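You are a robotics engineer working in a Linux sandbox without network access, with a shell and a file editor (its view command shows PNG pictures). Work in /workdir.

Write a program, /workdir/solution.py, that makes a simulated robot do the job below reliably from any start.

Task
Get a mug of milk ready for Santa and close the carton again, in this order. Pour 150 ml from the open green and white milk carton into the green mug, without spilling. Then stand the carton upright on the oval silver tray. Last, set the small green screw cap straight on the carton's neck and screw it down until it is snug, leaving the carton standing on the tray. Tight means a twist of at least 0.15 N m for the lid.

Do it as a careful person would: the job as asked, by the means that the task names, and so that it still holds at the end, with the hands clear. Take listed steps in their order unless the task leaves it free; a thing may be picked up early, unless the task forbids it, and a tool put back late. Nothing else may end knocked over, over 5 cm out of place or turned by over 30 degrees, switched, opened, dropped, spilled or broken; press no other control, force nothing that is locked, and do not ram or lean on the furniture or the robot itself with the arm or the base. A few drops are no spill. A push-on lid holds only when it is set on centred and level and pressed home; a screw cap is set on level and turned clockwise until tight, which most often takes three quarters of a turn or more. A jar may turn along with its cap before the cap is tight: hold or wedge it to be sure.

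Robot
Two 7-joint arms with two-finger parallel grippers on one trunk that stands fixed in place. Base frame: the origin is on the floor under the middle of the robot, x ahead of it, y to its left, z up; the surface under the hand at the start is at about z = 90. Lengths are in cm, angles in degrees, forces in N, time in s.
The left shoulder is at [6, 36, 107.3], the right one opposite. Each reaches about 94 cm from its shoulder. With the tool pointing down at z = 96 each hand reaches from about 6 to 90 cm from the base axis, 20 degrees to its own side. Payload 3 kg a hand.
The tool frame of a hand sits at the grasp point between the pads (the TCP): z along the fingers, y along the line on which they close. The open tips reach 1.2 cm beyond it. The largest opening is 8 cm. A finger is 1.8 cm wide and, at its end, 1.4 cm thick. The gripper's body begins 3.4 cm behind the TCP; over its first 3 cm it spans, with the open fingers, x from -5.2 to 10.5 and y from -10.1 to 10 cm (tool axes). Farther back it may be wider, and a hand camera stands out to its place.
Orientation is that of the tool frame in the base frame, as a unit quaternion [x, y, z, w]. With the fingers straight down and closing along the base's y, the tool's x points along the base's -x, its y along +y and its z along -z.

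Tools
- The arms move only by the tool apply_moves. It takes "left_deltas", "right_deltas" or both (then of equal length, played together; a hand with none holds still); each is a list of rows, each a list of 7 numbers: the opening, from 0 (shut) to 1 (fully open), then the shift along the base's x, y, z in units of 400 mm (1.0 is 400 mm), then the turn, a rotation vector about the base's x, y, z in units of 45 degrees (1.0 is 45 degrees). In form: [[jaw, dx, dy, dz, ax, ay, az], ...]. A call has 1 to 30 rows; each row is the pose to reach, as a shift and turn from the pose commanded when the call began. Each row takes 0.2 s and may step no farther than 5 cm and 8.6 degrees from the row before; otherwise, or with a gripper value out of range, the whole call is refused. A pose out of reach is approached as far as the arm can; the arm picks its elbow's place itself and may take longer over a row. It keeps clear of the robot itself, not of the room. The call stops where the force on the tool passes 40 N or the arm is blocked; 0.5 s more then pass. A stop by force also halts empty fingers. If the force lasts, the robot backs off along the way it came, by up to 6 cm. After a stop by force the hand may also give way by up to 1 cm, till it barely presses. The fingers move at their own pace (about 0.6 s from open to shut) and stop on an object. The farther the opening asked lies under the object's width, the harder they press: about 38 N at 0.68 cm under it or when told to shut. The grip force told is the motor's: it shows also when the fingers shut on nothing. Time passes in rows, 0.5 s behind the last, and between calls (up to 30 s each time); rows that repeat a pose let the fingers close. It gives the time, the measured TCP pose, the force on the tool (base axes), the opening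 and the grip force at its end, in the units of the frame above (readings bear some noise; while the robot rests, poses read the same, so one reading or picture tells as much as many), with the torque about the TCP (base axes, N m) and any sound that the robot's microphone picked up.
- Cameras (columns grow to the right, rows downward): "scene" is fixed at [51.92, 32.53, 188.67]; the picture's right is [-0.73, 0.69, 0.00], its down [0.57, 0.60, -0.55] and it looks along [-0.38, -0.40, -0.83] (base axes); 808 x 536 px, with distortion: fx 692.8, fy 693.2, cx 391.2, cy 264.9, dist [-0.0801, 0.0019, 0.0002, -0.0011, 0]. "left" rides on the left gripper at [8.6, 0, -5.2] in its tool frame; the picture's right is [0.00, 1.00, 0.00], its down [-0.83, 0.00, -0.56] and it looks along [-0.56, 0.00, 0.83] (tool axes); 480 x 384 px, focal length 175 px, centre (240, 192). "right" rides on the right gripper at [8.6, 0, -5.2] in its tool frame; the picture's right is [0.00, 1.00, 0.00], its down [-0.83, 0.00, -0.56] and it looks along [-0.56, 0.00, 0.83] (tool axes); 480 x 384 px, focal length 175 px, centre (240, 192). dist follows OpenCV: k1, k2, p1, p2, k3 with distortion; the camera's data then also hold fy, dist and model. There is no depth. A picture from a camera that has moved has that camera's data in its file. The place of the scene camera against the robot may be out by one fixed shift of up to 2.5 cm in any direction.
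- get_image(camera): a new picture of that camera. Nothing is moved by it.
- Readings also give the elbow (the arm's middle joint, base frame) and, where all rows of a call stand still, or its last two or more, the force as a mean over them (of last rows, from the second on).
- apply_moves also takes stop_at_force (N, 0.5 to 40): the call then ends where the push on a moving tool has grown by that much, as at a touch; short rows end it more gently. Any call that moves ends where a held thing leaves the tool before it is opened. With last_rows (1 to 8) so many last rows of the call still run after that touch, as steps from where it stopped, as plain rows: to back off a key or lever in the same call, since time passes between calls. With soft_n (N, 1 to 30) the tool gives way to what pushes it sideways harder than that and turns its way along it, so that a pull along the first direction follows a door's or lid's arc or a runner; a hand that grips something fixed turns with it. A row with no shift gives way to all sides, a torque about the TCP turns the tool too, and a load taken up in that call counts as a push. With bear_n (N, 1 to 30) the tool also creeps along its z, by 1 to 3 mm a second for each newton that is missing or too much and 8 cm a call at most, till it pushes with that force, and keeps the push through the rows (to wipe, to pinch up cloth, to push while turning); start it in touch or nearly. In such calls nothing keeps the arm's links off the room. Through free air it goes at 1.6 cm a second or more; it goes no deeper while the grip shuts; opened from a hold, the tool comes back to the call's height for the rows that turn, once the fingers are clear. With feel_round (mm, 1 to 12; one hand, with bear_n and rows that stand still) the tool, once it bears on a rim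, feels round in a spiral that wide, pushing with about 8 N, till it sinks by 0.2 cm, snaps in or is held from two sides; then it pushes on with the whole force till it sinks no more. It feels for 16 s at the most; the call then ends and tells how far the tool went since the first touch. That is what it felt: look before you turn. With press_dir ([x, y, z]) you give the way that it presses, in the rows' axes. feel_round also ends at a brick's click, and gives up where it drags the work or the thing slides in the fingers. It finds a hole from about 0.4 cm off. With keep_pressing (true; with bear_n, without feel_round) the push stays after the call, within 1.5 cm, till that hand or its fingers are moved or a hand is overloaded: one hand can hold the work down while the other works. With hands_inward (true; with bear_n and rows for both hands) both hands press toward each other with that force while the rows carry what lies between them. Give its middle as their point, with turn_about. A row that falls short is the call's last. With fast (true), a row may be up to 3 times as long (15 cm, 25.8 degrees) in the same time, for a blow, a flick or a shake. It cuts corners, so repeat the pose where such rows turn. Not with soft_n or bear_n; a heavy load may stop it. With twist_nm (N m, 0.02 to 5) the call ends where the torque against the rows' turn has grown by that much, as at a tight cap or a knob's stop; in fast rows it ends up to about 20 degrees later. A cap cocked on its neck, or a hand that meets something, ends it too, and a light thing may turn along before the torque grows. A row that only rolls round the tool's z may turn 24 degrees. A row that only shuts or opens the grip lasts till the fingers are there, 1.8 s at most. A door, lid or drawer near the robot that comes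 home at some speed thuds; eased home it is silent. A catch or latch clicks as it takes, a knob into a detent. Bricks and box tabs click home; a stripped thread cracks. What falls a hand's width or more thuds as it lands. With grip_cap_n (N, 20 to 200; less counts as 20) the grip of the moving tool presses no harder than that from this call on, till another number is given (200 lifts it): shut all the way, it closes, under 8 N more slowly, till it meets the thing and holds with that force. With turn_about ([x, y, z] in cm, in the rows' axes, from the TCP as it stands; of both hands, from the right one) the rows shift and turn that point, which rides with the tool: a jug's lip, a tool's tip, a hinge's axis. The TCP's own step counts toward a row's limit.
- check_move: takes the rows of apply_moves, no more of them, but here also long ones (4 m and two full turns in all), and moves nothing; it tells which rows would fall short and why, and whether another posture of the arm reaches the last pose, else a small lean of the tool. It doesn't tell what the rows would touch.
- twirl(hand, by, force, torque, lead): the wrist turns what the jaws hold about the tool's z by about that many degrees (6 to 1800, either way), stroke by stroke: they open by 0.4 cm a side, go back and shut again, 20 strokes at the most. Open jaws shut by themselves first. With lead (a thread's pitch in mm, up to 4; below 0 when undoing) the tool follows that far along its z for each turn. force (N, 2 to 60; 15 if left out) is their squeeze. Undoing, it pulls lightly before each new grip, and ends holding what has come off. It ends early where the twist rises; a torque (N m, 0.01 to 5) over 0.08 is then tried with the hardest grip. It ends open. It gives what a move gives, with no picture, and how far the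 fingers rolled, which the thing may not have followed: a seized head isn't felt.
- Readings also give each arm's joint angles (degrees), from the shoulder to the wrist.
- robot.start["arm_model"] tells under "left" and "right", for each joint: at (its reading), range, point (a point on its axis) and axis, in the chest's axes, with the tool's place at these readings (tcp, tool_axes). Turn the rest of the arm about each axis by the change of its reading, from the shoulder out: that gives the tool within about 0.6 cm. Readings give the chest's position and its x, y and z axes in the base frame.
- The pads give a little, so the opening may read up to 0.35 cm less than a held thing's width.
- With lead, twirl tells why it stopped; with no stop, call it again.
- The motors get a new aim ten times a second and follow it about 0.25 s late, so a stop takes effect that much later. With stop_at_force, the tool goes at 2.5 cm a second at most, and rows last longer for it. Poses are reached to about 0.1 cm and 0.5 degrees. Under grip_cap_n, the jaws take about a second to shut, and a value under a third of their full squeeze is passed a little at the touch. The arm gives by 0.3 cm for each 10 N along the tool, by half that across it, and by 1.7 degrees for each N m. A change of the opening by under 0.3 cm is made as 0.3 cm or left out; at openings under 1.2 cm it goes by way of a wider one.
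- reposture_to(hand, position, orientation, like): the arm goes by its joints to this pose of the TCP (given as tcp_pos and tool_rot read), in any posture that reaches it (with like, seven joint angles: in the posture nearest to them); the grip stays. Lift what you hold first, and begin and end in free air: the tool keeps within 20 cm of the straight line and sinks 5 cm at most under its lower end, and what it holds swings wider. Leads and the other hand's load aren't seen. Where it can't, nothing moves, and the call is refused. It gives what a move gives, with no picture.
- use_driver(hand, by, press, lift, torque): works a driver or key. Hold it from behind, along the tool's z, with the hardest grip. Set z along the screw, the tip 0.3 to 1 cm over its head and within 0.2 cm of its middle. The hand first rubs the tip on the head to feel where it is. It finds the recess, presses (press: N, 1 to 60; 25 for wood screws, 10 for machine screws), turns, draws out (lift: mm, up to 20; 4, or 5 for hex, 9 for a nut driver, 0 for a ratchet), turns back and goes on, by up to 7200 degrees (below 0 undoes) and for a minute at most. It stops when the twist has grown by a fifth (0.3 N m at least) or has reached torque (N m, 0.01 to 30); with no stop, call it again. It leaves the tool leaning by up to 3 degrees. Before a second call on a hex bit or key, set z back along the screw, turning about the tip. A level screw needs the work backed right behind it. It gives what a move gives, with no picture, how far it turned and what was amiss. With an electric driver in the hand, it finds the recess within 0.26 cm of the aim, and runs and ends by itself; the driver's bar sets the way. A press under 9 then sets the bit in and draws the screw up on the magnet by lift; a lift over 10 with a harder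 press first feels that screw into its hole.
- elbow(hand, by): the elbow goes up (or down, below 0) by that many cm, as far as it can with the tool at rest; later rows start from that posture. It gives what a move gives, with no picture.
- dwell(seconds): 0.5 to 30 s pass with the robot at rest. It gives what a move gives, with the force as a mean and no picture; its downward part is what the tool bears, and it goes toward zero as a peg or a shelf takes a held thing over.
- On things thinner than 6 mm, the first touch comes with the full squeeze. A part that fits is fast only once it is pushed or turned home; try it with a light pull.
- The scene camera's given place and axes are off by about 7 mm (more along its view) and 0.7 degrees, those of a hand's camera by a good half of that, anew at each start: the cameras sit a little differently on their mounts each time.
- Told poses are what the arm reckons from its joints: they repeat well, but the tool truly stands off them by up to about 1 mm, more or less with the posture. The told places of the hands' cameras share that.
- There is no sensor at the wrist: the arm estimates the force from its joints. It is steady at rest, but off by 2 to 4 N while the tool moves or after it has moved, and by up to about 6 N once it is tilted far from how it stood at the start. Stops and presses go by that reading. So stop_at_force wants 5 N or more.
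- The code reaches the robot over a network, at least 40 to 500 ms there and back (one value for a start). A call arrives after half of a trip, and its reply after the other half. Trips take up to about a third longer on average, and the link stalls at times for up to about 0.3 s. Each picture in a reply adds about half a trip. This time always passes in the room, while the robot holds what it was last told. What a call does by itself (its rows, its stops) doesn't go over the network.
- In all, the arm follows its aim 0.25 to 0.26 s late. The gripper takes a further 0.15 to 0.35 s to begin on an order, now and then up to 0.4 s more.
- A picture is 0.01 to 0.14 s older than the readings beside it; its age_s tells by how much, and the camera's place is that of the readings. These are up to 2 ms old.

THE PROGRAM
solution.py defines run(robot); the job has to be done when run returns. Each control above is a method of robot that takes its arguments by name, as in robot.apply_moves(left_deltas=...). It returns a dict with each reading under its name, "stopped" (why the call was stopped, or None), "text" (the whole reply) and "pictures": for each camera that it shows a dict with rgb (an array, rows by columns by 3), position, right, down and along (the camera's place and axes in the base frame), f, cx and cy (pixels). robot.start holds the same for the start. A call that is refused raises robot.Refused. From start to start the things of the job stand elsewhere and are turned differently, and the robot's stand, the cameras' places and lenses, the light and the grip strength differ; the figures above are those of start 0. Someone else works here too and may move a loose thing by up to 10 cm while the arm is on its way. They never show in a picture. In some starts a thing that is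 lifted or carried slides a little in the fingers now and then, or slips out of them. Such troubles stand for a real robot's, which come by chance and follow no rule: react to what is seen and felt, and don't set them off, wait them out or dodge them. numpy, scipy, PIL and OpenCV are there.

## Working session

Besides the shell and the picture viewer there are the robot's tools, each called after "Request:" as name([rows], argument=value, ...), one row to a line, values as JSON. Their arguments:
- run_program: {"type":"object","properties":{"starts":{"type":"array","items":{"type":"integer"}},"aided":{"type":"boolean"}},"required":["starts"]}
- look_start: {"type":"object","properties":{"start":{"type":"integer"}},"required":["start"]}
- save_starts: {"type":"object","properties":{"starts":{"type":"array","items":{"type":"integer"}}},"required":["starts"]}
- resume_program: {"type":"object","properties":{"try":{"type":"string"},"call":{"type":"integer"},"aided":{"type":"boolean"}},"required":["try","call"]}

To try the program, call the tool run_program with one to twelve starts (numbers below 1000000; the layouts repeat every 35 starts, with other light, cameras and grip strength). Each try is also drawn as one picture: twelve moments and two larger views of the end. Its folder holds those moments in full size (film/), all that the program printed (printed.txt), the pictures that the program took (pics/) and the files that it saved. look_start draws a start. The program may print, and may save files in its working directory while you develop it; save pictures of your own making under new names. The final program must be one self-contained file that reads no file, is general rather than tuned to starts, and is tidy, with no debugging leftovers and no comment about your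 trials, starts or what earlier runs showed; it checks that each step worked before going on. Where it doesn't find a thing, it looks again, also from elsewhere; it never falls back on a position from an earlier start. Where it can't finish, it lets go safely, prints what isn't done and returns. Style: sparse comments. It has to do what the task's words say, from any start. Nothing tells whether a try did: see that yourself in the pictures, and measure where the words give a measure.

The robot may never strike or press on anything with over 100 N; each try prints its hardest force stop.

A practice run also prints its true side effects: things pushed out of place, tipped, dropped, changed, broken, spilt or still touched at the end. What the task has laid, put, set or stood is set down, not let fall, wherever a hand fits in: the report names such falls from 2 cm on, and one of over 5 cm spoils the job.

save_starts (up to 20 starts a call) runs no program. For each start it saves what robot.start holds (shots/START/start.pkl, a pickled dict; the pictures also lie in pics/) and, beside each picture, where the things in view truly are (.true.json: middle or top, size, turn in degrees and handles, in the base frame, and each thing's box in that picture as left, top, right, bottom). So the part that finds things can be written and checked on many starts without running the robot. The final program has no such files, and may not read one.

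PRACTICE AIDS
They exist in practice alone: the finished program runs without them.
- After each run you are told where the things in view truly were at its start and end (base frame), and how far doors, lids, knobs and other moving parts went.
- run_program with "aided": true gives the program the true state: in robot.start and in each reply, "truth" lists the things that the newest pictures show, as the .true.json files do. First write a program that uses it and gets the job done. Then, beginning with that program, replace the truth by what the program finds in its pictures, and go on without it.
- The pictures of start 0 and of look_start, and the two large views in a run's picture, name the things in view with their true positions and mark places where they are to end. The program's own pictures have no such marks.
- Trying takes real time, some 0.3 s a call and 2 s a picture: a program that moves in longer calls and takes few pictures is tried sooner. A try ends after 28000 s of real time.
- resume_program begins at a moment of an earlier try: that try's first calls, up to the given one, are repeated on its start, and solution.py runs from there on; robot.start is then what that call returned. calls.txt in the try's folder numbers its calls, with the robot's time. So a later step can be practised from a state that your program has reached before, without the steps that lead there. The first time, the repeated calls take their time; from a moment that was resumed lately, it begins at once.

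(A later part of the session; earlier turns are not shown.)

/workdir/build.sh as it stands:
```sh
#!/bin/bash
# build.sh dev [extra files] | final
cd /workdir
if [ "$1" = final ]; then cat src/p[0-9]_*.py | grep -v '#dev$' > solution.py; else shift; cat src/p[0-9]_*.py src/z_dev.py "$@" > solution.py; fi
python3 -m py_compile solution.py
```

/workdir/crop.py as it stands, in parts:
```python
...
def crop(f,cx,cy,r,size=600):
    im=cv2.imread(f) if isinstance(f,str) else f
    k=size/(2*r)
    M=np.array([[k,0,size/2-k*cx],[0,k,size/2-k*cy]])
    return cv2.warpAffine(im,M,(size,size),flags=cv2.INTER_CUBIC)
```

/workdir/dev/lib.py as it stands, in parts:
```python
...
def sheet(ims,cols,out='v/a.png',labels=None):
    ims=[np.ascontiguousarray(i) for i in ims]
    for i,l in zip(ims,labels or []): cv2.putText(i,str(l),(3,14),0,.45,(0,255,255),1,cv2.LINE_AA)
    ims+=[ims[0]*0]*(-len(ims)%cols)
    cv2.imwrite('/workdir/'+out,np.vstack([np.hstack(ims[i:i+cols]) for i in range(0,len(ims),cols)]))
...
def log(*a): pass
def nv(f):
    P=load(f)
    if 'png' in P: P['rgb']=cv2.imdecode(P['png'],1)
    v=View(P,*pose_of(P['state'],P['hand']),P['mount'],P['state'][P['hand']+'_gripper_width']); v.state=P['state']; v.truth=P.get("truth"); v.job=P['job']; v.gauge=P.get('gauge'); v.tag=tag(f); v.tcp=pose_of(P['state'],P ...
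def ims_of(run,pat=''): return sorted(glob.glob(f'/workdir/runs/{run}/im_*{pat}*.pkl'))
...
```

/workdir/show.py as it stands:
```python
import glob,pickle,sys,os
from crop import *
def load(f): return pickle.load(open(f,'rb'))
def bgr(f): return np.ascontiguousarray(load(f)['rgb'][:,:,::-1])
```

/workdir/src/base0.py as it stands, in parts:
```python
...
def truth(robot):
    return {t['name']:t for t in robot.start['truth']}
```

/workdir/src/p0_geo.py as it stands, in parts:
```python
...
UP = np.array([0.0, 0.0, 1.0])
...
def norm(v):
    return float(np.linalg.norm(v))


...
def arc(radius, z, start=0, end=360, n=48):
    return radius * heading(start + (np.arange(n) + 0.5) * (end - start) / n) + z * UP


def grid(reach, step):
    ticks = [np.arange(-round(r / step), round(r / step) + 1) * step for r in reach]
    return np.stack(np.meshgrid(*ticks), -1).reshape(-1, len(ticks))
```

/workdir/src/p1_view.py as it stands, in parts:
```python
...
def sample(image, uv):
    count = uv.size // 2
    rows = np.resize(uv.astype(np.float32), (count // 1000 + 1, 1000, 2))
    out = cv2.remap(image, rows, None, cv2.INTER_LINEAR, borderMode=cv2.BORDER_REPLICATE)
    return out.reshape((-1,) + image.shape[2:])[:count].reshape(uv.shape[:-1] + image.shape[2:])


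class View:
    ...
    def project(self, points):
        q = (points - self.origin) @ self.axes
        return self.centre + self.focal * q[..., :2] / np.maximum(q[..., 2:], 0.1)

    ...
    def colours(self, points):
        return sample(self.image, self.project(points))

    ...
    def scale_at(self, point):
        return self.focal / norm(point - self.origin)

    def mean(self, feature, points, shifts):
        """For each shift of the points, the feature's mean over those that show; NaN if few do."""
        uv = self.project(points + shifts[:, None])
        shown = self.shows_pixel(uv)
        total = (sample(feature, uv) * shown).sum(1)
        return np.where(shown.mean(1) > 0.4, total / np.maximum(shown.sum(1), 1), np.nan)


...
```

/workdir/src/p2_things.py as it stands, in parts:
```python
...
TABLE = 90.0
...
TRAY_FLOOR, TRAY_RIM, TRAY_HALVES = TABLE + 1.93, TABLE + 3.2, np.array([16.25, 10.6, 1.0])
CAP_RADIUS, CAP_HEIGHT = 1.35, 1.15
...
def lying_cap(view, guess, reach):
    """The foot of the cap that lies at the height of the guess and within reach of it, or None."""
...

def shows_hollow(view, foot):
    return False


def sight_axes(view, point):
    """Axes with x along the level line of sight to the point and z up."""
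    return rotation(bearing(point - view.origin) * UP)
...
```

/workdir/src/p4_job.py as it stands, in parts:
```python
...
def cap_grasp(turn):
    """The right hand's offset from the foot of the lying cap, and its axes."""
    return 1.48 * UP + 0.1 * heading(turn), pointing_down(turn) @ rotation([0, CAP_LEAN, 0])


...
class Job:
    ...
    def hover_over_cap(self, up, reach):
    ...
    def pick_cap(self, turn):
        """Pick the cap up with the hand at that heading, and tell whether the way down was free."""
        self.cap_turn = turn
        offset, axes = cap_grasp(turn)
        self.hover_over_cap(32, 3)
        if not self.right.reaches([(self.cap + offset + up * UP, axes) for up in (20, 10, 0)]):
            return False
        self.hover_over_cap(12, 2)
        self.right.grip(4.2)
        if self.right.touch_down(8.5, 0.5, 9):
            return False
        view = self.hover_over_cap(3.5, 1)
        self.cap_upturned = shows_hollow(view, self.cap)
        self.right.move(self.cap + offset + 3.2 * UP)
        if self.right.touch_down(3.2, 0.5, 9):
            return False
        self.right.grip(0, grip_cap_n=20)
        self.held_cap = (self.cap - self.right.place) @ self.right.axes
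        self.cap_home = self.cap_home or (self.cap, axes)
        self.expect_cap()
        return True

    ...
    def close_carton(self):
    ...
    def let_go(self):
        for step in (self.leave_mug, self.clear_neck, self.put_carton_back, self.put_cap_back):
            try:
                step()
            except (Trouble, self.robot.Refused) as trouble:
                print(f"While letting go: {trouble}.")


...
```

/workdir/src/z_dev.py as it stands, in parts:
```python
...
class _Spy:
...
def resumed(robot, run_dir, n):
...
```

Request:
run_program(starts=[1041,17,200,183,2,121,202,300,305,310,315,1028], aided=true)

```text
start 1041: the program ran to its end; ended at 376 s after 184 calls; force stops 0; side effects: none; picture: runs/059_start1041/film.png
truly, at the start (base frame, cm): milk carton middle [29.9, -16.1, 101.6], turned 12.0 degrees; mug middle [36.3, -3.8, 94.7], turned 95.0 degrees; silver tray middle [32.4, -43.8, 91.7], turned -80.0 degrees; table lamp middle [34.9, -64.8, 107.5], turned -90.0 degrees; berry sprig middle [45.9, -18.5, 92.7], turned -80.0 degrees
truly, at the end (base frame, cm): milk carton middle [31.9, -40.7, 103.6], turned -10.0 degrees; mug middle [36.3, -3.8, 94.7], turned 95.0 degrees; silver tray middle [32.4, -43.8, 91.7], turned -80.0 degrees; lid middle [31.9, -40.7, 115.0], turned -44.0 degrees; berry sprig middle [45.9, -18.5, 92.7], turned -80.0 degrees; table lamp middle [34.9, -64.8, 107.5], turned -90.0 degrees; left sideboard drawer middle [47.2, -3.6, 76.1], slid to 0.0 (shut 0.0, open 34.0)
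truly, parts that move: left sideboard drawer slides from 0 (shut) to 340 (open) mm: 0 at the start, 0 to 0 on the way, 0 at the end; wide sideboard drawer slides from 0 (shut) to 340 (open) mm: 0 at the start, 0 to 0 on the way, 0 at the end
The mug holds about 0 ml.
Done.

start 17: the program ran to its end; ended at 355 s after 172 calls; force stops 0; side effects: none; picture: runs/059_start17/film.png
truly, at the start (base frame, cm): milk carton middle [34.9, -3.3, 101.6], turned 128.0 degrees; mug middle [36.1, 16.3, 94.7], turned -137.0 degrees; silver tray middle [32.4, -43.8, 91.7], turned -80.0 degrees; table lamp middle [34.9, -64.8, 107.5], turned -90.0 degrees
truly, at the end (base frame, cm): milk carton middle [32.0, -41.2, 103.6], turned 170.0 degrees; mug middle [36.1, 16.3, 94.7], turned -137.0 degrees; silver tray middle [32.4, -43.8, 91.7], turned -80.0 degrees; lid middle [32.0, -41.2, 115.0], turned -51.0 degrees; berry sprig middle [45.9, -18.5, 92.7], turned -80.0 degrees; table lamp middle [34.9, -64.8, 107.5], turned -90.0 degrees; left sideboard drawer middle [47.2, -3.6, 76.1], slid to 0.0 (shut 0.0, open 34.0)
truly, parts that move: left sideboard drawer slides from 0 (shut) to 340 (open) mm: 0 at the start, 0 to 0 on the way, 0 at the end; wide sideboard drawer slides from 0 (shut) to 340 (open) mm: 0 at the start, 0 to 0 on the way, 0 at the end
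The mug holds about 0 ml.
Done.

start 200: the program ran to its end; ended at 354 s after 167 calls; force stops 0; side effects: none; picture: runs/059_start200/film.png
truly, at the start (base frame, cm): milk carton middle [32.5, -13.5, 101.6], turned 54.0 degrees; mug middle [35.9, 1.2, 94.7], turned 17.0 degrees; silver tray middle [32.4, -43.8, 91.7], turned -80.0 degrees; table lamp middle [34.9, -64.8, 107.5], turned -90.0 degrees; berry sprig middle [45.9, -18.5, 92.7], turned -80.0 degrees; fir garland middle [63.2, -50.2, 103.3], turned -90.0 degrees
truly, at the end (base frame, cm): milk carton middle [31.8, -41.2, 103.6], turned 80.0 degrees; mug middle [35.9, 1.2, 94.7], turned 17.0 degrees; silver tray middle [32.4, -43.8, 91.7], turned -80.0 degrees; lid middle [31.8, -41.2, 115.0], turned -49.0 degrees; berry sprig middle [45.9, -18.5, 92.7], turned -80.0 degrees; table lamp middle [34.9, -64.8, 107.5], turned -90.0 degrees
truly, parts that move: left sideboard drawer slides from 0 (shut) to 340 (open) mm: 0 at the start, 0 to 0 on the way, 0 at the end
The mug holds about 0 ml.
Done.

start 183: the program ran to its end; ended at 340 s after 189 calls; force stops 0; side effects: none; picture: runs/059_start183/film.png
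truly, at the start (base frame, cm): milk carton middle [30.0, -3.0, 101.6], turned -90.0 degrees; mug middle [30.0, 11.8, 94.7], turned 55.0 degrees; silver tray middle [27.4, -33.8, 91.7], turned -80.0 degrees; fir garland middle [58.2, -40.2, 103.3], turned -90.0 degrees; table lamp middle [29.9, -54.8, 107.5], turned -90.0 degrees
truly, at the end (base frame, cm): milk carton middle [26.9, -31.6, 103.6], turned -100.0 degrees; mug middle [30.0, 11.8, 94.7], turned 55.0 degrees; silver tray middle [27.4, -33.8, 91.7], turned -80.0 degrees; lid middle [26.9, -31.6, 115.0], turned -64.0 degrees; berry sprig middle [40.9, -8.5, 92.7], turned -80.0 degrees; table lamp middle [29.9, -54.8, 107.5], turned -90.0 degrees; left sideboard drawer middle [42.2, 6.4, 76.1], slid to 0.0 (shut 0.0, open 34.0)
truly, parts that move: left sideboard drawer slides from 0 (shut) to 340 (open) mm: 0 at the start, 0 to 0 on the way, 0 at the end; wide sideboard drawer slides from 0 (shut) to 340 (open) mm: 0 at the start, 0 to 0 on the way, 0 at the end
The mug holds about 0 ml.
Done.

start 2: the program ran to its end; ended at 397 s after 208 calls; force stops 0; side effects: none; picture: runs/059_start2/film.png
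truly, at the start (base frame, cm): milk carton middle [29.0, -1.3, 101.6], turned -6.0 degrees; mug middle [29.0, 16.4, 94.7], turned 119.0 degrees; silver tray middle [27.4, -38.8, 91.7], turned -80.0 degrees; fir garland middle [58.2, -45.2, 103.3], turned -90.0 degrees; table lamp middle [29.9, -59.8, 107.5], turned -90.0 degrees
truly, at the end (base frame, cm): milk carton middle [26.9, -36.5, 103.6], turned -10.0 degrees; mug middle [29.0, 16.4, 94.7], turned 119.0 degrees; silver tray middle [27.4, -38.8, 91.7], turned -80.0 degrees; lid middle [26.9, -36.5, 115.0], turned -49.0 degrees; berry sprig middle [40.9, -13.5, 92.7], turned -80.0 degrees; table lamp middle [29.9, -59.8, 107.5], turned -90.0 degrees
truly, parts that move: left sideboard drawer slides from 0 (shut) to 340 (open) mm: 0 at the start, 0 to 0 on the way, 0 at the end
The mug holds about 0 ml.
Done.

start 121: the program ran to its end; ended at 377 s after 172 calls; force stops 0; side effects: none; picture: runs/059_start121/film.png
truly, at the start (base frame, cm): milk carton middle [26.6, -1.0, 101.6], turned 101.0 degrees; mug middle [32.9, 12.5, 94.7], turned 160.0 degrees; silver tray middle [27.4, -38.8, 91.7], turned -80.0 degrees; table lamp middle [29.9, -59.8, 107.5], turned -90.0 degrees; fir garland middle [58.2, -45.2, 103.3], turned -90.0 degrees
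truly, at the end (base frame, cm): milk carton middle [26.7, -36.7, 103.6], turned 80.0 degrees; mug middle [32.9, 12.5, 94.7], turned 160.0 degrees; silver tray middle [27.4, -38.8, 91.7], turned -80.0 degrees; lid middle [26.7, -36.7, 115.0], turned -31.0 degrees; berry sprig middle [40.9, -13.5, 92.7], turned -80.0 degrees; table lamp middle [29.9, -59.8, 107.5], turned -90.0 degrees; left sideboard drawer middle [42.2, 1.4, 76.1], slid to 0.0 (shut 0.0, open 34.0)
truly, parts that move: left sideboard drawer slides from 0 (shut) to 340 (open) mm: 0 at the start, 0 to 0 on the way, 0 at the end; wide sideboard drawer slides from 0 (shut) to 340 (open) mm: 0 at the start, 0 to 0 on the way, 0 at the end
The mug holds about 0 ml.
Done.

start 202: the program ran to its end; ended at 365 s after 164 calls; force stops 0; side effects: none; picture: runs/059_start202/film.png
truly, at the start (base frame, cm): milk carton middle [32.2, -3.8, 101.6], turned -169.0 degrees; mug middle [26.3, 17.2, 94.7], turned 84.0 degrees; silver tray middle [27.4, -43.8, 91.7], turned -80.0 degrees; table lamp middle [29.9, -64.8, 107.5], turned -90.0 degrees; berry sprig middle [40.9, -18.5, 92.7], turned -80.0 degrees; fir garland middle [58.2, -50.2, 103.3], turned -90.0 degrees
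truly, at the end (base frame, cm): milk carton middle [26.8, -41.3, 103.6], turned 171.0 degrees; mug middle [26.3, 17.2, 94.7], turned 84.0 degrees; silver tray middle [27.4, -43.8, 91.7], turned -80.0 degrees; lid middle [26.8, -41.3, 115.0], turned -49.0 degrees; berry sprig middle [40.9, -18.5, 92.7], turned -80.0 degrees; table lamp middle [29.9, -64.8, 107.5], turned -90.0 degrees; left sideboard drawer middle [42.2, -3.6, 76.1], slid to 0.0 (shut 0.0, open 34.0)
truly, parts that move: left sideboard drawer slides from 0 (shut) to 340 (open) mm: 0 at the start, 0 to 0 on the way, 0 at the end; wide sideboard drawer slides from 0 (shut) to 340 (open) mm: 0 at the start, 0 to 0 on the way, 0 at the end
The mug holds about 0 ml.
Done.

start 300: the program ran to its end; ended at 323 s after 174 calls; force stops 0; side effects: none; picture: runs/059_start300/film.png
truly, at the start (base frame, cm): milk carton middle [29.2, -15.0, 101.6], turned 155.0 degrees; mug middle [26.9, 13.8, 94.7], turned -176.0 degrees; silver tray middle [27.4, -43.8, 91.7], turned -80.0 degrees; table lamp middle [29.9, -64.8, 107.5], turned -90.0 degrees; berry sprig middle [40.9, -18.5, 92.7], turned -80.0 degrees; lid middle [26.0, -23.0, 90.5], turned -90.0 degrees; fir garland middle [58.2, -50.2, 103.3], turned -90.0 degrees
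truly, at the end (base frame, cm): milk carton middle [26.8, -41.4, 103.6], turned 170.0 degrees; mug middle [26.9, 13.8, 94.7], turned -176.0 degrees; silver tray middle [27.4, -43.8, 91.7], turned -80.0 degrees; lid middle [26.8, -41.4, 115.0], turned -39.0 degrees; berry sprig middle [40.9, -18.5, 92.7], turned -80.0 degrees; table lamp middle [29.9, -64.8, 107.5], turned -90.0 degrees
truly, parts that move: left sideboard drawer slides from 0 (shut) to 340 (open) mm: 0 at the start, 0 to 0 on the way, 0 at the end
The mug holds about 0 ml.
Done.

start 305: the program ran to its end; ended at 372 s after 161 calls; force stops 0; side effects: none; picture: runs/059_start305/film.png
truly, at the start (base frame, cm): milk carton middle [32.5, -13.5, 101.6], turned 53.0 degrees; mug middle [35.9, 1.2, 94.7], turned 17.0 degrees; silver tray middle [32.4, -43.8, 91.7], turned -80.0 degrees; table lamp middle [34.9, -64.8, 107.5], turned -90.0 degrees; fir garland middle [63.2, -50.2, 103.3], turned -90.0 degrees; berry sprig middle [45.9, -18.5, 92.7], turned -80.0 degrees
truly, at the end (base frame, cm): milk carton middle [31.7, -41.5, 103.6], turned 80.0 degrees; mug middle [35.9, 1.2, 94.7], turned 17.0 degrees; silver tray middle [32.4, -43.8, 91.7], turned -80.0 degrees; lid middle [31.7, -41.5, 115.0], turned -54.0 degrees; berry sprig middle [45.9, -18.5, 92.7], turned -80.0 degrees; table lamp middle [34.9, -64.8, 107.5], turned -90.0 degrees; left sideboard drawer middle [47.2, -3.6, 76.1], slid to 0.0 (shut 0.0, open 34.0)
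truly, parts that move: left sideboard drawer slides from 0 (shut) to 340 (open) mm: 0 at the start, 0 to 0 on the way, 0 at the end
The mug holds about 0 ml.
Done.

start 310: the program ran to its end; ended at 367 s after 170 calls; force stops 0; side effects: none; picture: runs/059_start310/film.png
truly, at the start (base frame, cm): milk carton middle [31.6, -14.9, 101.6], turned -47.0 degrees; mug middle [33.2, 3.2, 94.7], turned -7.0 degrees; silver tray middle [32.4, -43.8, 91.7], turned -80.0 degrees; table lamp middle [34.9, -64.8, 107.5], turned -90.0 degrees; fir garland middle [63.2, -50.2, 103.3], turned -90.0 degrees; berry sprig middle [45.9, -18.5, 92.7], turned -80.0 degrees
truly, at the end (base frame, cm): milk carton middle [31.9, -41.1, 103.6], turned -10.0 degrees; mug middle [33.2, 3.2, 94.7], turned -7.0 degrees; silver tray middle [32.4, -43.8, 91.7], turned -80.0 degrees; lid middle [31.9, -41.1, 115.0], turned -23.0 degrees; berry sprig middle [45.9, -18.5, 92.7], turned -80.0 degrees; table lamp middle [34.9, -64.8, 107.5], turned -90.0 degrees; left sideboard drawer middle [47.2, -3.6, 76.1], slid to 0.0 (shut 0.0, open 34.0)
truly, parts that move: left sideboard drawer slides from 0 (shut) to 340 (open) mm: 0 at the start, 0 to 0 on the way, 0 at the end; wide sideboard drawer slides from 0 (shut) to 340 (open) mm: 0 at the start, 0 to 0 on the way, 0 at the end
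The mug holds about 0 ml.
Done.

start 315: the program ran to its end; ended at 341 s after 169 calls; force stops 0; side effects: none; picture: runs/059_start315/film.png
truly, at the start (base frame, cm): milk carton middle [29.7, -10.9, 101.6], turned 177.0 degrees; mug middle [25.9, 17.8, 94.7], turned 55.0 degrees; silver tray middle [27.4, -38.8, 91.7], turned -80.0 degrees; fir garland middle [58.2, -45.2, 103.3], turned -90.0 degrees; table lamp middle [29.9, -59.8, 107.5], turned -90.0 degrees
truly, at the end (base frame, cm): milk carton middle [26.9, -36.4, 103.6], turned 170.0 degrees; mug middle [25.9, 17.8, 94.7], turned 55.0 degrees; silver tray middle [27.4, -38.8, 91.7], turned -80.0 degrees; lid middle [26.9, -36.4, 115.1], turned -50.0 degrees; berry sprig middle [40.9, -13.5, 92.7], turned -80.0 degrees; table lamp middle [29.9, -59.8, 107.5], turned -90.0 degrees; left sideboard drawer middle [42.2, 1.4, 76.1], slid to 0.0 (shut 0.0, open 34.0)
truly, parts that move: left sideboard drawer slides from 0 (shut) to 340 (open) mm: 0 at the start, 0 to 0 on the way, 0 at the end; wide sideboard drawer slides from 0 (shut) to 340 (open) mm: 0 at the start, 0 to 0 on the way, 0 at the end
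The mug holds about 0 ml.
Done.

start 1028: the program ran to its end; ended at 346 s after 161 calls; force stops 0; side effects: none; picture: runs/059_start1028/film.png
truly, at the start (base frame, cm): milk carton middle [28.0, -7.3, 101.6], turned -128.0 degrees; mug middle [32.5, 11.2, 94.7], turned 136.0 degrees; silver tray middle [27.4, -38.8, 91.7], turned -80.0 degrees; table lamp middle [29.9, -59.8, 107.5], turned -90.0 degrees; fir garland middle [58.2, -45.2, 103.3], turned -90.0 degrees; berry sprig middle [40.9, -13.5, 92.7], turned -80.0 degrees
truly, at the end (base frame, cm): milk carton middle [27.1, -36.8, 103.6], turned -100.0 degrees; mug middle [32.5, 11.2, 94.7], turned 136.0 degrees; silver tray middle [27.4, -38.8, 91.7], turned -80.0 degrees; lid middle [27.1, -36.8, 115.0], turned -24.0 degrees; berry sprig middle [40.9, -13.5, 92.7], turned -80.0 degrees; table lamp middle [29.9, -59.8, 107.5], turned -90.0 degrees; left sideboard drawer middle [42.2, 1.4, 76.1], slid to 0.0 (shut 0.0, open 34.0)
truly, parts that move: left sideboard drawer slides from 0 (shut) to 340 (open) mm: 0 at the start, 0 to 0 on the way, 0 at the end; wide sideboard drawer slides from 0 (shut) to 340 (open) mm: 0 at the start, 0 to 0 on the way, 0 at the end
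The mug holds about 0 ml.
Done.
```

```bash
cd /workdir; for d in runs/059_start*; do echo "== $d"; grep "TROUBLE\|handover\|TRUTH silver\|TRUTH milk\|TRUTH mug\|blocked\|left the tool" $d/log.txt | cut -c1-150; done
cd dev; cat > u3.py <<'EOF'
from lib import *
import pickle
data=[]
for f in sorted(glob.glob('/workdir/runs/0[4-6][0-9]_start*/im_*hover_over_cap.pkl')):
    v=nv(f)
    if not v.truth or 'lid' not in v.truth or v.origin[2]>105: continue
    t=v.truth['lid']; foot=np.array(t['centre']); foot[2]=TABLE if foot[2]<91.5 else TRAY_FLOOR
    c=lying_cap(v,foot,1)
    if c is None: print('unseen',v.tag,t['tilt']); continue
    data.append((f,c,t['tilt']))
pickle.dump(data,open('/tmp/caps.pkl','wb')); print(len(data),sum(d[2]>90 for d in data))
ims=[];labs=[]
for f,c,tilt in sorted(data,key=lambda d:-d[2])[:40]:
    v=nv(f); P=load(f); rgb=cv2.imdecode(P['png'],1); u=v.project(c+UP*.6)
    ims.append(crop(np.ascontiguousarray(rgb[:,:,::-1]),u[0],u[1],26,200)); labs.append(v.tag)
sheet(ims,8,labels=labs)
EOF
python3 u3.py
```

```text
== runs/059_start1028
143.2 handover 2.63 2.66 (4.70 -3.10 2.00) (0.80 0.10 0.30)
217.8 handover 2.63 2.66 (4.40 -6.40 2.50) (-0.30 2.00 2.70)
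== runs/059_start1041
178.0 handover 2.67 2.63 (0.20 2.80 -1.80) (0.80 0.50 4.60)
249.8 handover 2.66 2.63 (0.50 2.50 -0.70) (2.40 3.50 7.00)
== runs/059_start121
167.4 handover 2.64 2.60 (3.70 2.90 3.90) (2.80 -3.70 -3.10)
243.2 handover 2.67 2.62 (4.50 2.60 0.90) (2.60 -0.80 1.60)
== runs/059_start17
157.6 handover 2.65 2.65 (0.00 -3.90 0.50) (4.20 1.50 4.80)
229.8 handover 2.66 2.63 (2.10 -4.60 -1.90) (3.40 3.00 7.20)
== runs/059_start183
34.3 STOP stopped in row 7 (left hand): the held thing left the tool; the commanded pose is now the measured one
36.4 TROUBLE raise_carton Dropped('what the left hand held slipped out') (851 699 689 692 675) [ 30.03  -2.56 117.78] [ 37.25 -35.04 136.85] 0.00 8.00
158.8 handover 2.64 2.64 (-1.00 -3.20 1.40) (0.60 0.30 5.10)
223.9 handover 2.68 2.60 (-0.20 -6.20 1.80) (2.50 1.70 5.60)
== runs/059_start2
129.8 handover 2.64 2.64 (-2.60 -0.90 1.20) (0.90 -0.50 3.50)
199.3 handover 2.64 2.66 (-2.40 -1.80 2.00) (0.70 -0.80 1.00)
252.8 STOP stopped in row 7 (right hand): the held thing left the tool; the commanded pose is now the measured one
254.6 TROUBLE hover_over_carton Dropped('what the right hand held slipped out') (1226 689 692 675) [ 42.     2.98 120.07] [ 26.57 -32.65 123.69] 8.00 
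== runs/059_start200
144.0 handover 2.63 2.66 (0.70 2.30 0.30) (1.90 1.60 -2.30)
218.4 handover 2.66 2.63 (-0.10 2.20 0.40) (1.70 1.50 0.10)
== runs/059_start202
149.7 handover 2.69 2.62 (-1.20 -2.40 2.00) (-3.20 5.10 -0.40)
226.5 handover 2.66 2.65 (-1.10 -3.30 -0.10) (-1.50 5.30 2.90)
== runs/059_start300
129.3 handover 2.64 2.65 (1.90 -2.40 0.60) (-0.90 0.00 2.90)
197.6 handover 2.65 2.64 (0.20 -4.60 0.70) (-1.20 1.50 4.20)
== runs/059_start305
153.5 handover 2.65 2.65 (1.60 0.00 -0.70) (-4.00 -0.90 1.80)
231.6 handover 2.67 2.62 (1.60 -3.10 -0.80) (-2.60 3.00 4.40)
== runs/059_start310
144.6 handover 2.67 2.65 (0.40 -0.10 -1.10) (-2.70 1.60 0.70)
220.1 handover 2.65 2.67 (-0.10 -1.30 -1.30) (-4.00 2.10 4.20)
== runs/059_start315
95.6 TRUTH milk carton (26.90 -36.50 103.60) 170.00 0
141.2 handover 2.66 2.64 (-0.30 2.10 0.40) (-0.90 0.90 0.00)
210.4 handover 2.66 2.62 (0.00 -0.10 0.10) (-1.40 0.90 4.30)
75 14
```

View /workdir/v/a.png

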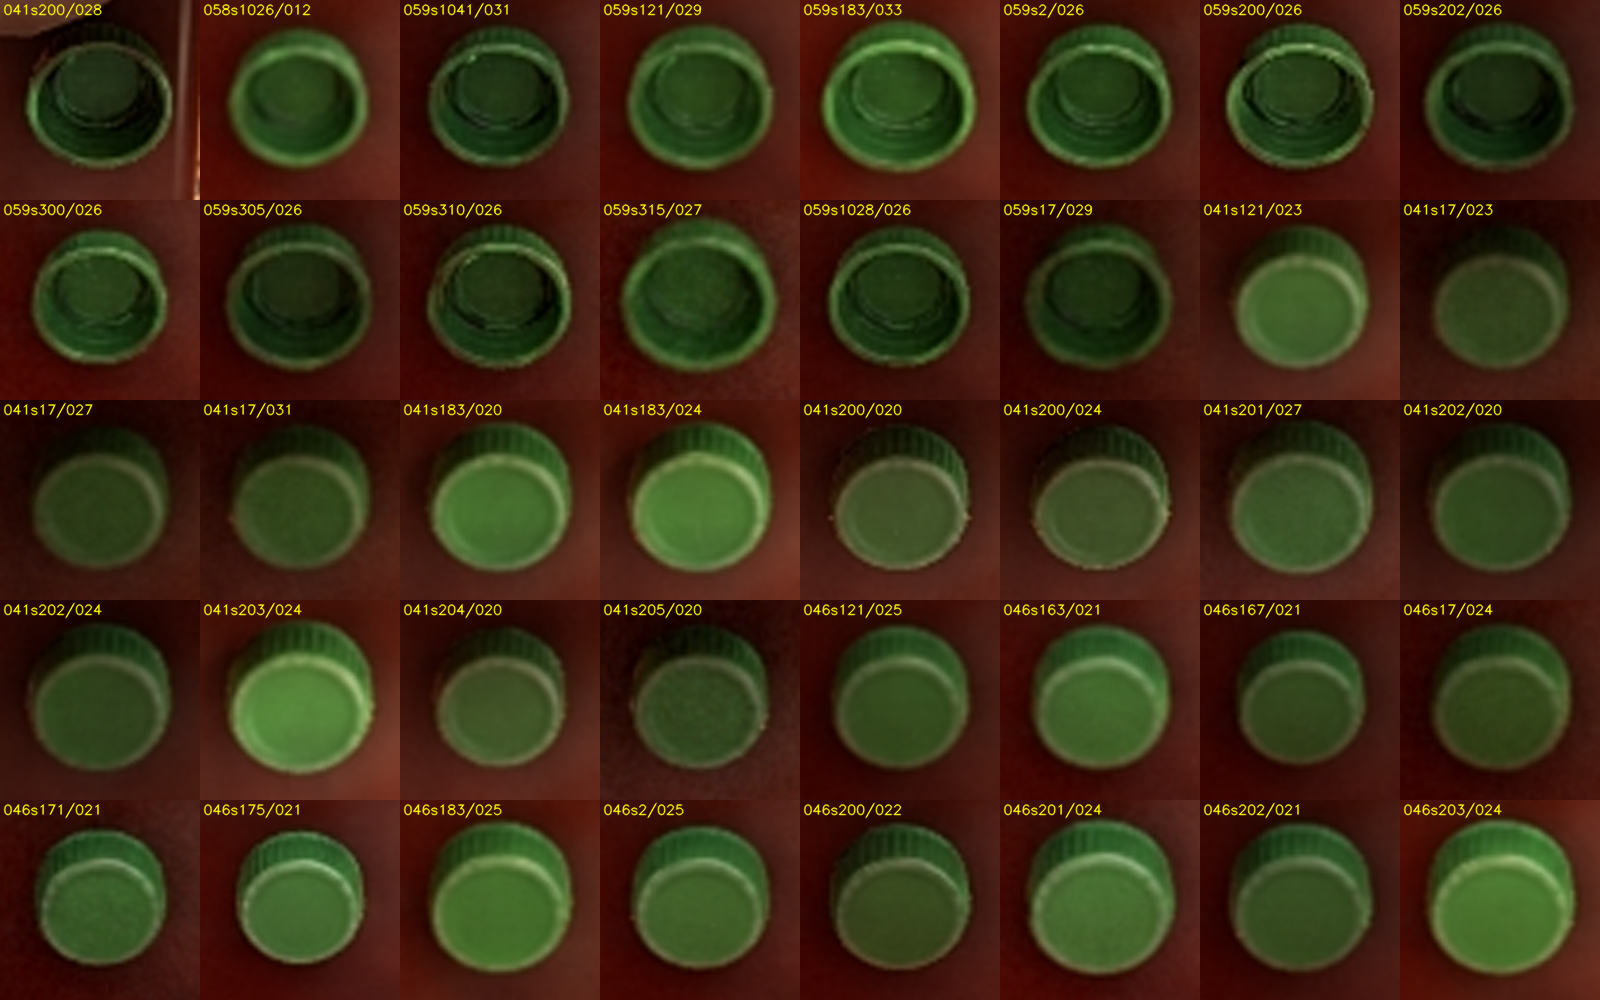

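```bash
cd /workdir/dev; cat > u4.py <<'EOF'
from lib import *
import pickle
data=pickle.load(open('/tmp/caps.pkl','rb'))
R=[]
for f,c,tilt in data:
    v=nv(f); row=[]
    for rad in (0.6,0.75,0.9):
        g=grid((rad,rad,0),0.1); g=g[np.linalg.norm(g,axis=1)<=rad]
        col=v.colours(c+g+CAP_HEIGHT*UP)
        for feat in (np.log(col[:,0]+12),np.log(col.mean(1)+10)):
            row.append(np.ptp(np.quantile(feat,[.08,.92])))
    R.append([tilt>90]+row)
R=np.array(R); up=R[R[:,0]==0,1:]; dn=R[R[:,0]==1,1:]
print('upright max',up.max(0),'med',np.median(up,0)); print('upturned min',dn.min(0),'med',np.median(dn,0))
EOF
python3 u4.py; cd ..; sed -n '/252.8 STOP/,$p' runs/059_start2/log.txt | cut -c1-170 | head -20
```

```text
upright max [0.084 0.127 0.092 0.153 0.091 0.157] med [0.054 0.072 0.064 0.086 0.065 0.088]
upturned min [0.245 0.224 0.292 0.269 0.384 0.356] med [0.418 0.359 0.481 0.434 0.531 0.498]
252.8 STOP stopped in row 7 (right hand): the held thing left the tool; the commanded pose is now the measured one
254.6 TROUBLE hover_over_carton Dropped('what the right hand held slipped out') (1226 689 692 675) [ 42.     2.98 120.07] [ 26.57 -32.65 123.69] 8.00 2.06
260.1 tray [ 0.06 -0.06  0.  ] (0.60 0.62 1.00)
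262.5 tray [-0.08  0.09  0.  ] (0.76 0.51 1.00)
262.5 cap [ 26.5  -31.18  91.93] (-4.80 -4.50 -3.60 -2.50 -2.60 -3.30 -4.30 -5.30)
276.4 done steady_carton 37 0
287.9 tray [0.12 0.11 0.  ] (0.74 0.67 1.00)
287.9 cap [ 26.48 -31.15  91.93] (3.00 3.20 3.40 3.50 3.50 3.60 3.70 3.60)
305.3 done pick_cap 43 0
312.5 tray [-0.08 -0.12  0.  ] (0.57 0.61 1.00)
320.4 STOP stopped in row 14 (left hand): the force on the tool changed by as much as was asked; the commanded pose now l
323.8 stood -0.03
330.8 done stand_on_tray 47 0
343.3 done steady_carton 51 0
345.0 neck (0.77 -0.09 -0.03 0.10)
346.9 line 0.06 0.06 0.77 -0.14 (0.82 0.97)
348.3 line -0.04 0.03 0.38 -0.18 (0.80 0.92)
348.3 STOP stopped in row 12 (right hand): the force on the tool changed by as much as was asked; the commanded pose now 
351.9 height (-0.44 0)
351.9 done seat_cap 56 0
```

```bash
cd /workdir; python3 - <<'EOF'
p='src/p2_things.py'; s=open(p).read()
a='''def shows_hollow(view, foot):
    return False
'''
b='''def shows_hollow(view, foot):
    """Whether the cap, seen from close by, lies open side up: its top is evenly lit, its hollow is not."""
    face = foot + np.concatenate([arc(radius, CAP_HEIGHT, n=int(40 * radius)) for radius in (0.2, 0.45, 0.65, 0.85)])
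    shows_hollow.q = np.ptp(np.quantile(sample(view.red, view.project(face)), (0.08, 0.92)))  #dev
    return np.ptp(np.quantile(sample(view.red, view.project(face)), (0.08, 0.92))) > 0.22
'''
assert a in s; open(p,'w').write(s.replace(a,b))
p='src/p4_job.py'; s=open(p).read()
a='''        self.cap_upturned = shows_hollow(view, self.cap)
'''
open(p,'w').write(s.replace(a,a+"        log('hollow', shows_hollow.q)  #dev\n"))
EOF
cd dev; cat > u4.py <<'EOF'
from lib import *
import pickle
R=[]
for f,c,tilt in pickle.load(open('/tmp/caps.pkl','rb')):
    shows_hollow(nv(f),c); R.append((tilt>90,shows_hollow.q))
R=np.array(R); print(np.sort(R[R[:,0]==0,1])[-5:],np.sort(R[R[:,0]==1,1])[:5])
EOF
python3 u4.py; cd ..; cat > src/x_res.py <<'EOF'
def run(robot):
    robot = _Spy(robot)
    j = resumed(robot, RUN, N); j.cap_home = (np.array([31, -23, 90.]), cap_grasp(210)[1]); j.held_cap = None
    j.right.jaw = 1.0
    try:
        j.close_carton(); print('Done')
    except Trouble as e:
        print('Stopped', e); j.let_go()
EOF
echo "RUN, N = '041_start17', 31" > src/x_which.py; ./build.sh dev src/x_which.py src/x_res.py
```

```text
[0.096 0.098 0.1   0.106 0.133] [0.397 0.499 0.514 0.52  0.521]
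```

Request:
resume_program(try="041_start17", call=120, aided=true)

```text
start 17: the program ran to its end; ended at 460 s after 153 calls; force stops 0; side effects: none; picture: runs/060_start17/film.png
truly, at the start (base frame, cm): milk carton middle [34.9, -3.3, 101.6], turned 128.0 degrees; mug middle [36.1, 16.3, 94.7], turned -137.0 degrees; silver tray middle [32.4, -43.8, 91.7], turned -80.0 degrees; table lamp middle [34.9, -64.8, 107.5], turned -90.0 degrees
truly, at the end (base frame, cm): milk carton middle [34.3, -37.2, 103.8], turned 148.0 degrees; silver tray middle [32.4, -43.7, 91.7], turned -80.0 degrees; lid middle [28.5, -35.4, 92.5], turned -2.0 degrees; table lamp middle [34.9, -64.8, 107.5], turned -90.0 degrees; berry sprig middle [45.9, -18.5, 92.7], turned -80.0 degrees
truly, parts that move: left sideboard drawer slides from 0 (shut) to 340 (open) mm: 0 at the start, 0 to 0 on the way, 0 at the end; wide sideboard drawer slides from 0 (shut) to 340 (open) mm: 0 at the start, 0 to 0 on the way, 0 at the end
Stopped the cap could not be brought to the neck
While letting go: what the left hand held slipped out.
```

```bash
cd /workdir; cut -c1-210 runs/060_start17/log.txt; ls runs/060_start17
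```

```text
222.6 tray [-0.1 -0.   0. ] (0.71 0.55 0.93)
225.1 tray [ 0.32 -0.52  0.  ] (0.68 0.40 1.00)
228.6 tray [-0.26  0.71  0.  ] (0.63 0.61 1.00)
228.6 cap [ 31.89 -34.76  91.93] (-4.20 -4.30 -2.90 -1.40 -1.60 -3.10 -4.90 -6.60)
242.8 done steady_carton 7 0
247.8 SLID [ 0.92 -0.01  0.43] [ 1.   -0.    0.01] 0
255.3 tray [-0.08 -0.16  0.  ] (0.76 0.58 0.92)
255.3 cap [ 31.94 -34.81  91.93] (1.40 1.70 2.00 2.30 2.70 3.00 2.90 2.30)
268.5 TROUBLE hover_over_cap Lost('the cap is not where it was') (1177) [ 41.94   3.02 120.  ] [ 32.17 -34.69  96.92] 6.64 4.19
275.7 tray [ 0.   -0.02  0.  ] (0.76 0.54 1.00)
275.7 cap [ 32.04 -34.75  91.93] (1.40 1.60 1.90 2.30 2.60 2.90 2.80 2.20)
288.5 hollow 0.47
289.8 STOP stopped in row 7 (right hand): the force on the tool changed by as much as was asked; the commanded pose now l
292.1 done pick_cap 17 0
292.1 blocked 210
307.0 TROUBLE hover_over_cap Lost('the cap is not where it was') (1177) [ 41.95   3.01 119.99] [ 32.04 -34.67  96.96] 6.64 4.19
314.5 tray [-0.01 -0.09  0.  ] (0.76 0.54 1.00)
314.5 cap [ 32.05 -34.78  91.93] (1.30 1.60 1.80 2.20 2.60 2.90 2.80 2.20)
327.4 TROUBLE hover_over_cap Lost('the cap is not where it was') (1177) [ 41.94   3.   120.  ] [ 32.14 -34.68  96.93] 6.64 4.19
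334.6 tray [-0.03  0.06  0.  ] (0.76 0.54 1.00)
334.6 cap [ 31.95 -34.83  91.93] (1.40 1.60 1.90 2.30 2.60 3.00 2.90 2.30)
347.5 TROUBLE hover_over_cap Lost('the cap is not where it was') (1177) [ 41.95   3.   119.99] [ 32.19 -34.75  96.91] 6.64 4.19
354.7 tray [-0.03  0.05  0.  ] (0.76 0.54 1.00)
354.7 cap [ 31.92 -34.76  91.93] (1.40 1.60 1.90 2.30 2.60 3.00 2.90 2.20)
367.5 TROUBLE hover_over_cap Lost('the cap is not where it was') (1177) [ 41.95   3.01 119.99] [ 32.11 -34.67  96.91] 6.64 4.19
374.7 tray [ 0.   -0.03  0.  ] (0.76 0.51 1.00)
374.7 cap [ 31.88 -34.84  91.93] (1.50 1.70 2.00 2.30 2.70 3.00 2.90 2.30)
387.5 TROUBLE hover_over_cap Lost('the cap is not where it was') (1177) [ 41.95   3.   119.99] [ 32.14 -34.64  96.9 ] 6.64 4.19
394.6 tray [ 0.03 -0.01  0.  ] (0.77 0.58 1.00)
394.6 cap [ 31.91 -34.83  91.93] (1.40 1.70 2.00 2.30 2.60 3.00 2.90 2.30)
407.2 TROUBLE hover_over_cap Lost('the cap is not where it was') (1177) [ 41.96   3.01 119.99] [ 32.16 -34.67  96.97] 6.64 4.19
414.4 tray [0.01 0.03 0.  ] (0.78 0.56 1.00)
414.4 cap [ 31.98 -34.81  91.93] (1.40 1.70 2.00 2.30 2.70 3.00 2.90 2.30)
427.2 TROUBLE hover_over_cap Lost('the cap is not where it was') (1177) [ 41.96   3.   119.99] [ 32.16 -34.76  96.85] 6.64 4.19
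434.3 tray [-0.08 -0.01  0.  ] (0.76 0.58 1.00)
434.3 cap [ 31.97 -34.87  91.93] (1.40 1.70 2.00 2.40 2.70 3.10 2.80 2.20)
446.9 TROUBLE hover_over_cap Lost('the cap is not where it was') (1177) [ 41.96   3.01 119.99] [ 32.11 -34.63  96.88] 6.64 4.19
451.7 TROUBLE close_carton Trouble('the cap could not be brought to the neck') (1386) [ 41.95   3.01 119.99] [ 32.09 -34.63 127.06] 6.64 4.19
452.6 TRUTH lid (28.50 -35.40 92.50) -2.00 180
452.6 STOP stopped in row 18 (left hand): the held thing left the tool; the commanded pose is now the measured one
458.7 TROUBLE carry_carton Dropped('what the left hand held slipped out') (862 692 695 678) [ 33.51 -34.49 124.53] [ 32.08 -34.59 127.98] 4.46 4.19
calls.txt
film
film.png
im_001_fetch_cap.find_cap.pkl
im_002_fetch_cap.find_cap.pkl
im_003_fetch_cap.find_cap.pkl
im_004_hold_carton_aside.steady_carton.pkl
im_005_close_in.expect_carton.pkl
im_006_close_in.expect_carton.pkl
im_007_steady_carton.close_in.pkl
im_008_raise_carton.see_held_carton.pkl
im_009_hold_carton_aside.see_held_carton.pkl
im_010_fetch_cap.find_cap.pkl
im_011_pick_cap.hover_over_cap.pkl
im_012_pick_cap.hover_over_cap.pkl
im_013_pick_cap.hover_over_cap.pkl
im_014_fetch_cap.find_cap.pkl
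im_015_pick_cap.hover_over_cap.pkl
im_016_pick_cap.hover_over_cap.pkl
im_017_pick_cap.hover_over_cap.pkl
im_018_pick_cap.hover_over_cap.pkl
im_019_pick_cap.hover_over_cap.pkl
im_020_pick_cap.hover_over_cap.pkl
im_021_fetch_cap.find_cap.pkl
im_022_pick_cap.hover_over_cap.pkl
im_023_pick_cap.hover_over_cap.pkl
im_024_pick_cap.hover_over_cap.pkl
im_025_fetch_cap.find_cap.pkl
im_026_pick_cap.hover_over_cap.pkl
im_027_pick_cap.hover_over_cap.pkl
im_028_pick_cap.hover_over_cap.pkl
im_029_fetch_cap.find_cap.pkl
im_030_pick_cap.hover_over_cap.pkl
im_031_pick_cap.hover_over_cap.pkl
im_032_pick_cap.hover_over_cap.pkl
im_033_fetch_cap.find_cap.pkl
im_034_pick_cap.hover_over_cap.pkl
im_035_pick_cap.hover_over_cap.pkl
im_036_pick_cap.hover_over_cap.pkl
im_037_fetch_cap.find_cap.pkl
im_038_pick_cap.hover_over_cap.pkl
im_039_pick_cap.hover_over_cap.pkl
im_040_pick_cap.hover_over_cap.pkl
im_041_fetch_cap.find_cap.pkl
im_042_pick_cap.hover_over_cap.pkl
im_043_pick_cap.hover_over_cap.pkl
im_044_pick_cap.hover_over_cap.pkl
im_045_fetch_cap.find_cap.pkl
im_046_pick_cap.hover_over_cap.pkl
im_047_pick_cap.hover_over_cap.pkl
im_048_pick_cap.hover_over_cap.pkl
log.txt
pics
printed.txt
solution.py
```

View /workdir/runs/060_start17/film.png

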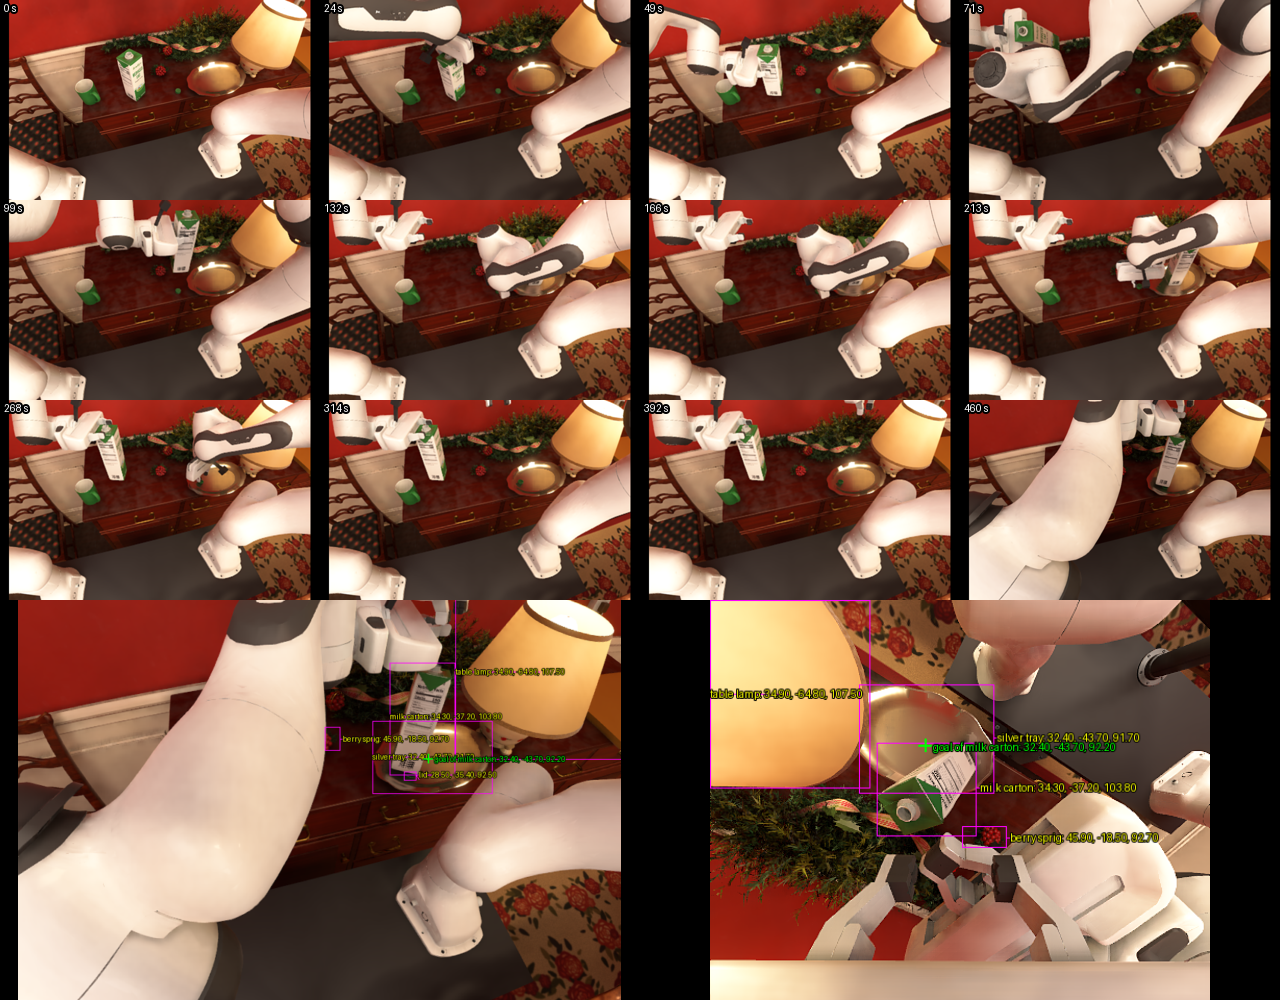

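```bash
cd /workdir/dev; cat > u5.py <<'EOF'
from lib import *
ims=[];labs=[]
fs=[f for r in sys.argv[1:] for f in ims_of(r,'hover_over_cap')]
for f in fs:
    v=nv(f); t=v.truth['lid']; foot=np.array(t['centre'])
    if foot[2]<91.5: continue
    foot[2]=TRAY_FLOOR
    c=lying_cap(v,foot,1); P=load(f); rgb=cv2.imdecode(P['png'],1); u=v.project(foot+UP*.6)
    print(v.tag,round(v.origin[2]),t['tilt'],None if c is None else c-foot,lying_cap.q)
    ims.append(crop(np.ascontiguousarray(rgb[:,:,::-1]),u[0],u[1],3.5*v.scale_at(foot),300)); labs.append(v.tag)
sheet(ims[:12]+ims[-3:],5,labels=labs[:12]+labs[-3:])
EOF
python3 u5.py 060_start17 059_start2
```

```text
060s17/011 133 180 [ 0.292 -0.03  -0.   ] (np.float64(0.9639653946672168), np.float64(1.0), 1, 0)
060s17/012 112 180 [0.349 0.058 0.   ] (np.float64(0.9633815331118447), np.float64(0.7142857142857143), 1, 0)
060s17/013 104 180 None (np.float64(0.8431947492063046), np.float64(0.5), 1, 0)
060s17/015 133 180 [ 0.337  0.044 -0.   ] (np.float64(0.9639745354652405), np.float64(1.0), 1, 0)
060s17/016 112 180 [0.286 0.068 0.   ] (np.float64(0.9632374154669898), np.float64(1.0), 1, 0)
060s17/017 104 180 [0.457 0.093 0.   ] (np.float64(0.8512143812009266), np.float64(0.5714285714285714), 1, 0)
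060s17/018 133 180 [0.145 0.12  0.   ] (np.float64(0.9639847321169717), np.float64(1.0), 1, 0)
060s17/019 112 180 [0.249 0.15  0.   ] (np.float64(0.9612999239138195), np.float64(0.8571428571428571), 1, 0)
060s17/020 104 180 None (np.float64(0.9119124497686114), np.float64(0.5), 1, 0)
060s17/022 133 180 [0.215 0.147 0.   ] (np.float64(0.9639826544693538), np.float64(1.0), 1, 0)
060s17/023 112 180 [0.37  0.083 0.   ] (np.float64(0.9580852623496737), np.float64(0.7142857142857143), 1, 0)
060s17/024 104 180 None (np.float64(0.9177813955715725), np.float64(0.4642857142857143), 1, 0)
060s17/026 132 180 [ 0.292 -0.026 -0.   ] (np.float64(0.9638652269329343), np.float64(1.0), 1, 0)
060s17/027 112 180 [ 0.315  0.053 -0.   ] (np.float64(0.9637485529695239), np.float64(0.8214285714285714), 1, 0)
060s17/028 104 180 None (np.float64(0.8170861444835152), np.float64(0.4642857142857143), 1, 0)
060s17/030 133 180 [ 0.341  0.194 -0.   ] (np.float64(0.9639853260346821), np.float64(1.0), 1, 0)
060s17/031 113 180 [0.323 0.104 0.001] (np.float64(0.9636019915342331), np.float64(0.9642857142857143), 1, 0)
060s17/032 104 180 None (np.float64(0.8785376439669302), np.float64(0.5357142857142857), 1, 0)
060s17/034 133 180 [0.282 0.09  0.   ] (np.float64(0.964024760893413), np.float64(1.0), 1, 0)
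060s17/035 113 180 [0.326 0.077 0.   ] (np.float64(0.9619617313146591), np.float64(0.8571428571428571), 1, 0)
060s17/036 104 180 None (np.float64(0.8749481663107872), np.float64(0.5357142857142857), 1, 0)
060s17/038 132 180 [0.301 0.208 0.   ] (np.float64(0.9635021069220134), np.float64(1.0), 1, 0)
060s17/039 113 180 [0.293 0.11  0.001] (np.float64(0.9637805883373533), np.float64(0.9642857142857143), 1, 0)
060s17/040 104 180 None (np.float64(0.9171404072216579), np.float64(0.5), 1, 0)
060s17/042 133 180 [ 0.24   0.166 -0.   ] (np.float64(0.963830726487296), np.float64(1.0), 1, 0)
060s17/043 113 180 [0.318 0.045 0.   ] (np.float64(0.9634693328823362), np.float64(0.9642857142857143), 1, 0)
060s17/044 104 180 None (np.float64(0.7774354839431388), np.float64(0.5), 1, 0)
060s17/046 132 180 [0.291 0.019 0.   ] (np.float64(0.9640033734696252), np.float64(1.0), 1, 0)
060s17/047 113 180 [0.249 0.097 0.   ] (np.float64(0.9639699288776943), np.float64(0.9642857142857143), 1, 0)
060s17/048 104 180 None (np.float64(0.8892788690115724), np.float64(0.4642857142857143), 1, 0)
059s2/041 132 0 [ 0.127  0.031 -0.   ] (np.float64(0.9640257635286876), np.float64(1.0), 1, 0)
059s2/042 112 0 [-0.009  0.024 -0.   ] (np.float64(0.9640275835990906), np.float64(1.0), 1, 0)
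059s2/043 104 0 [ 0.039  0.028 -0.   ] (np.float64(0.845450329461268), np.float64(1.0), 1, 0)
```

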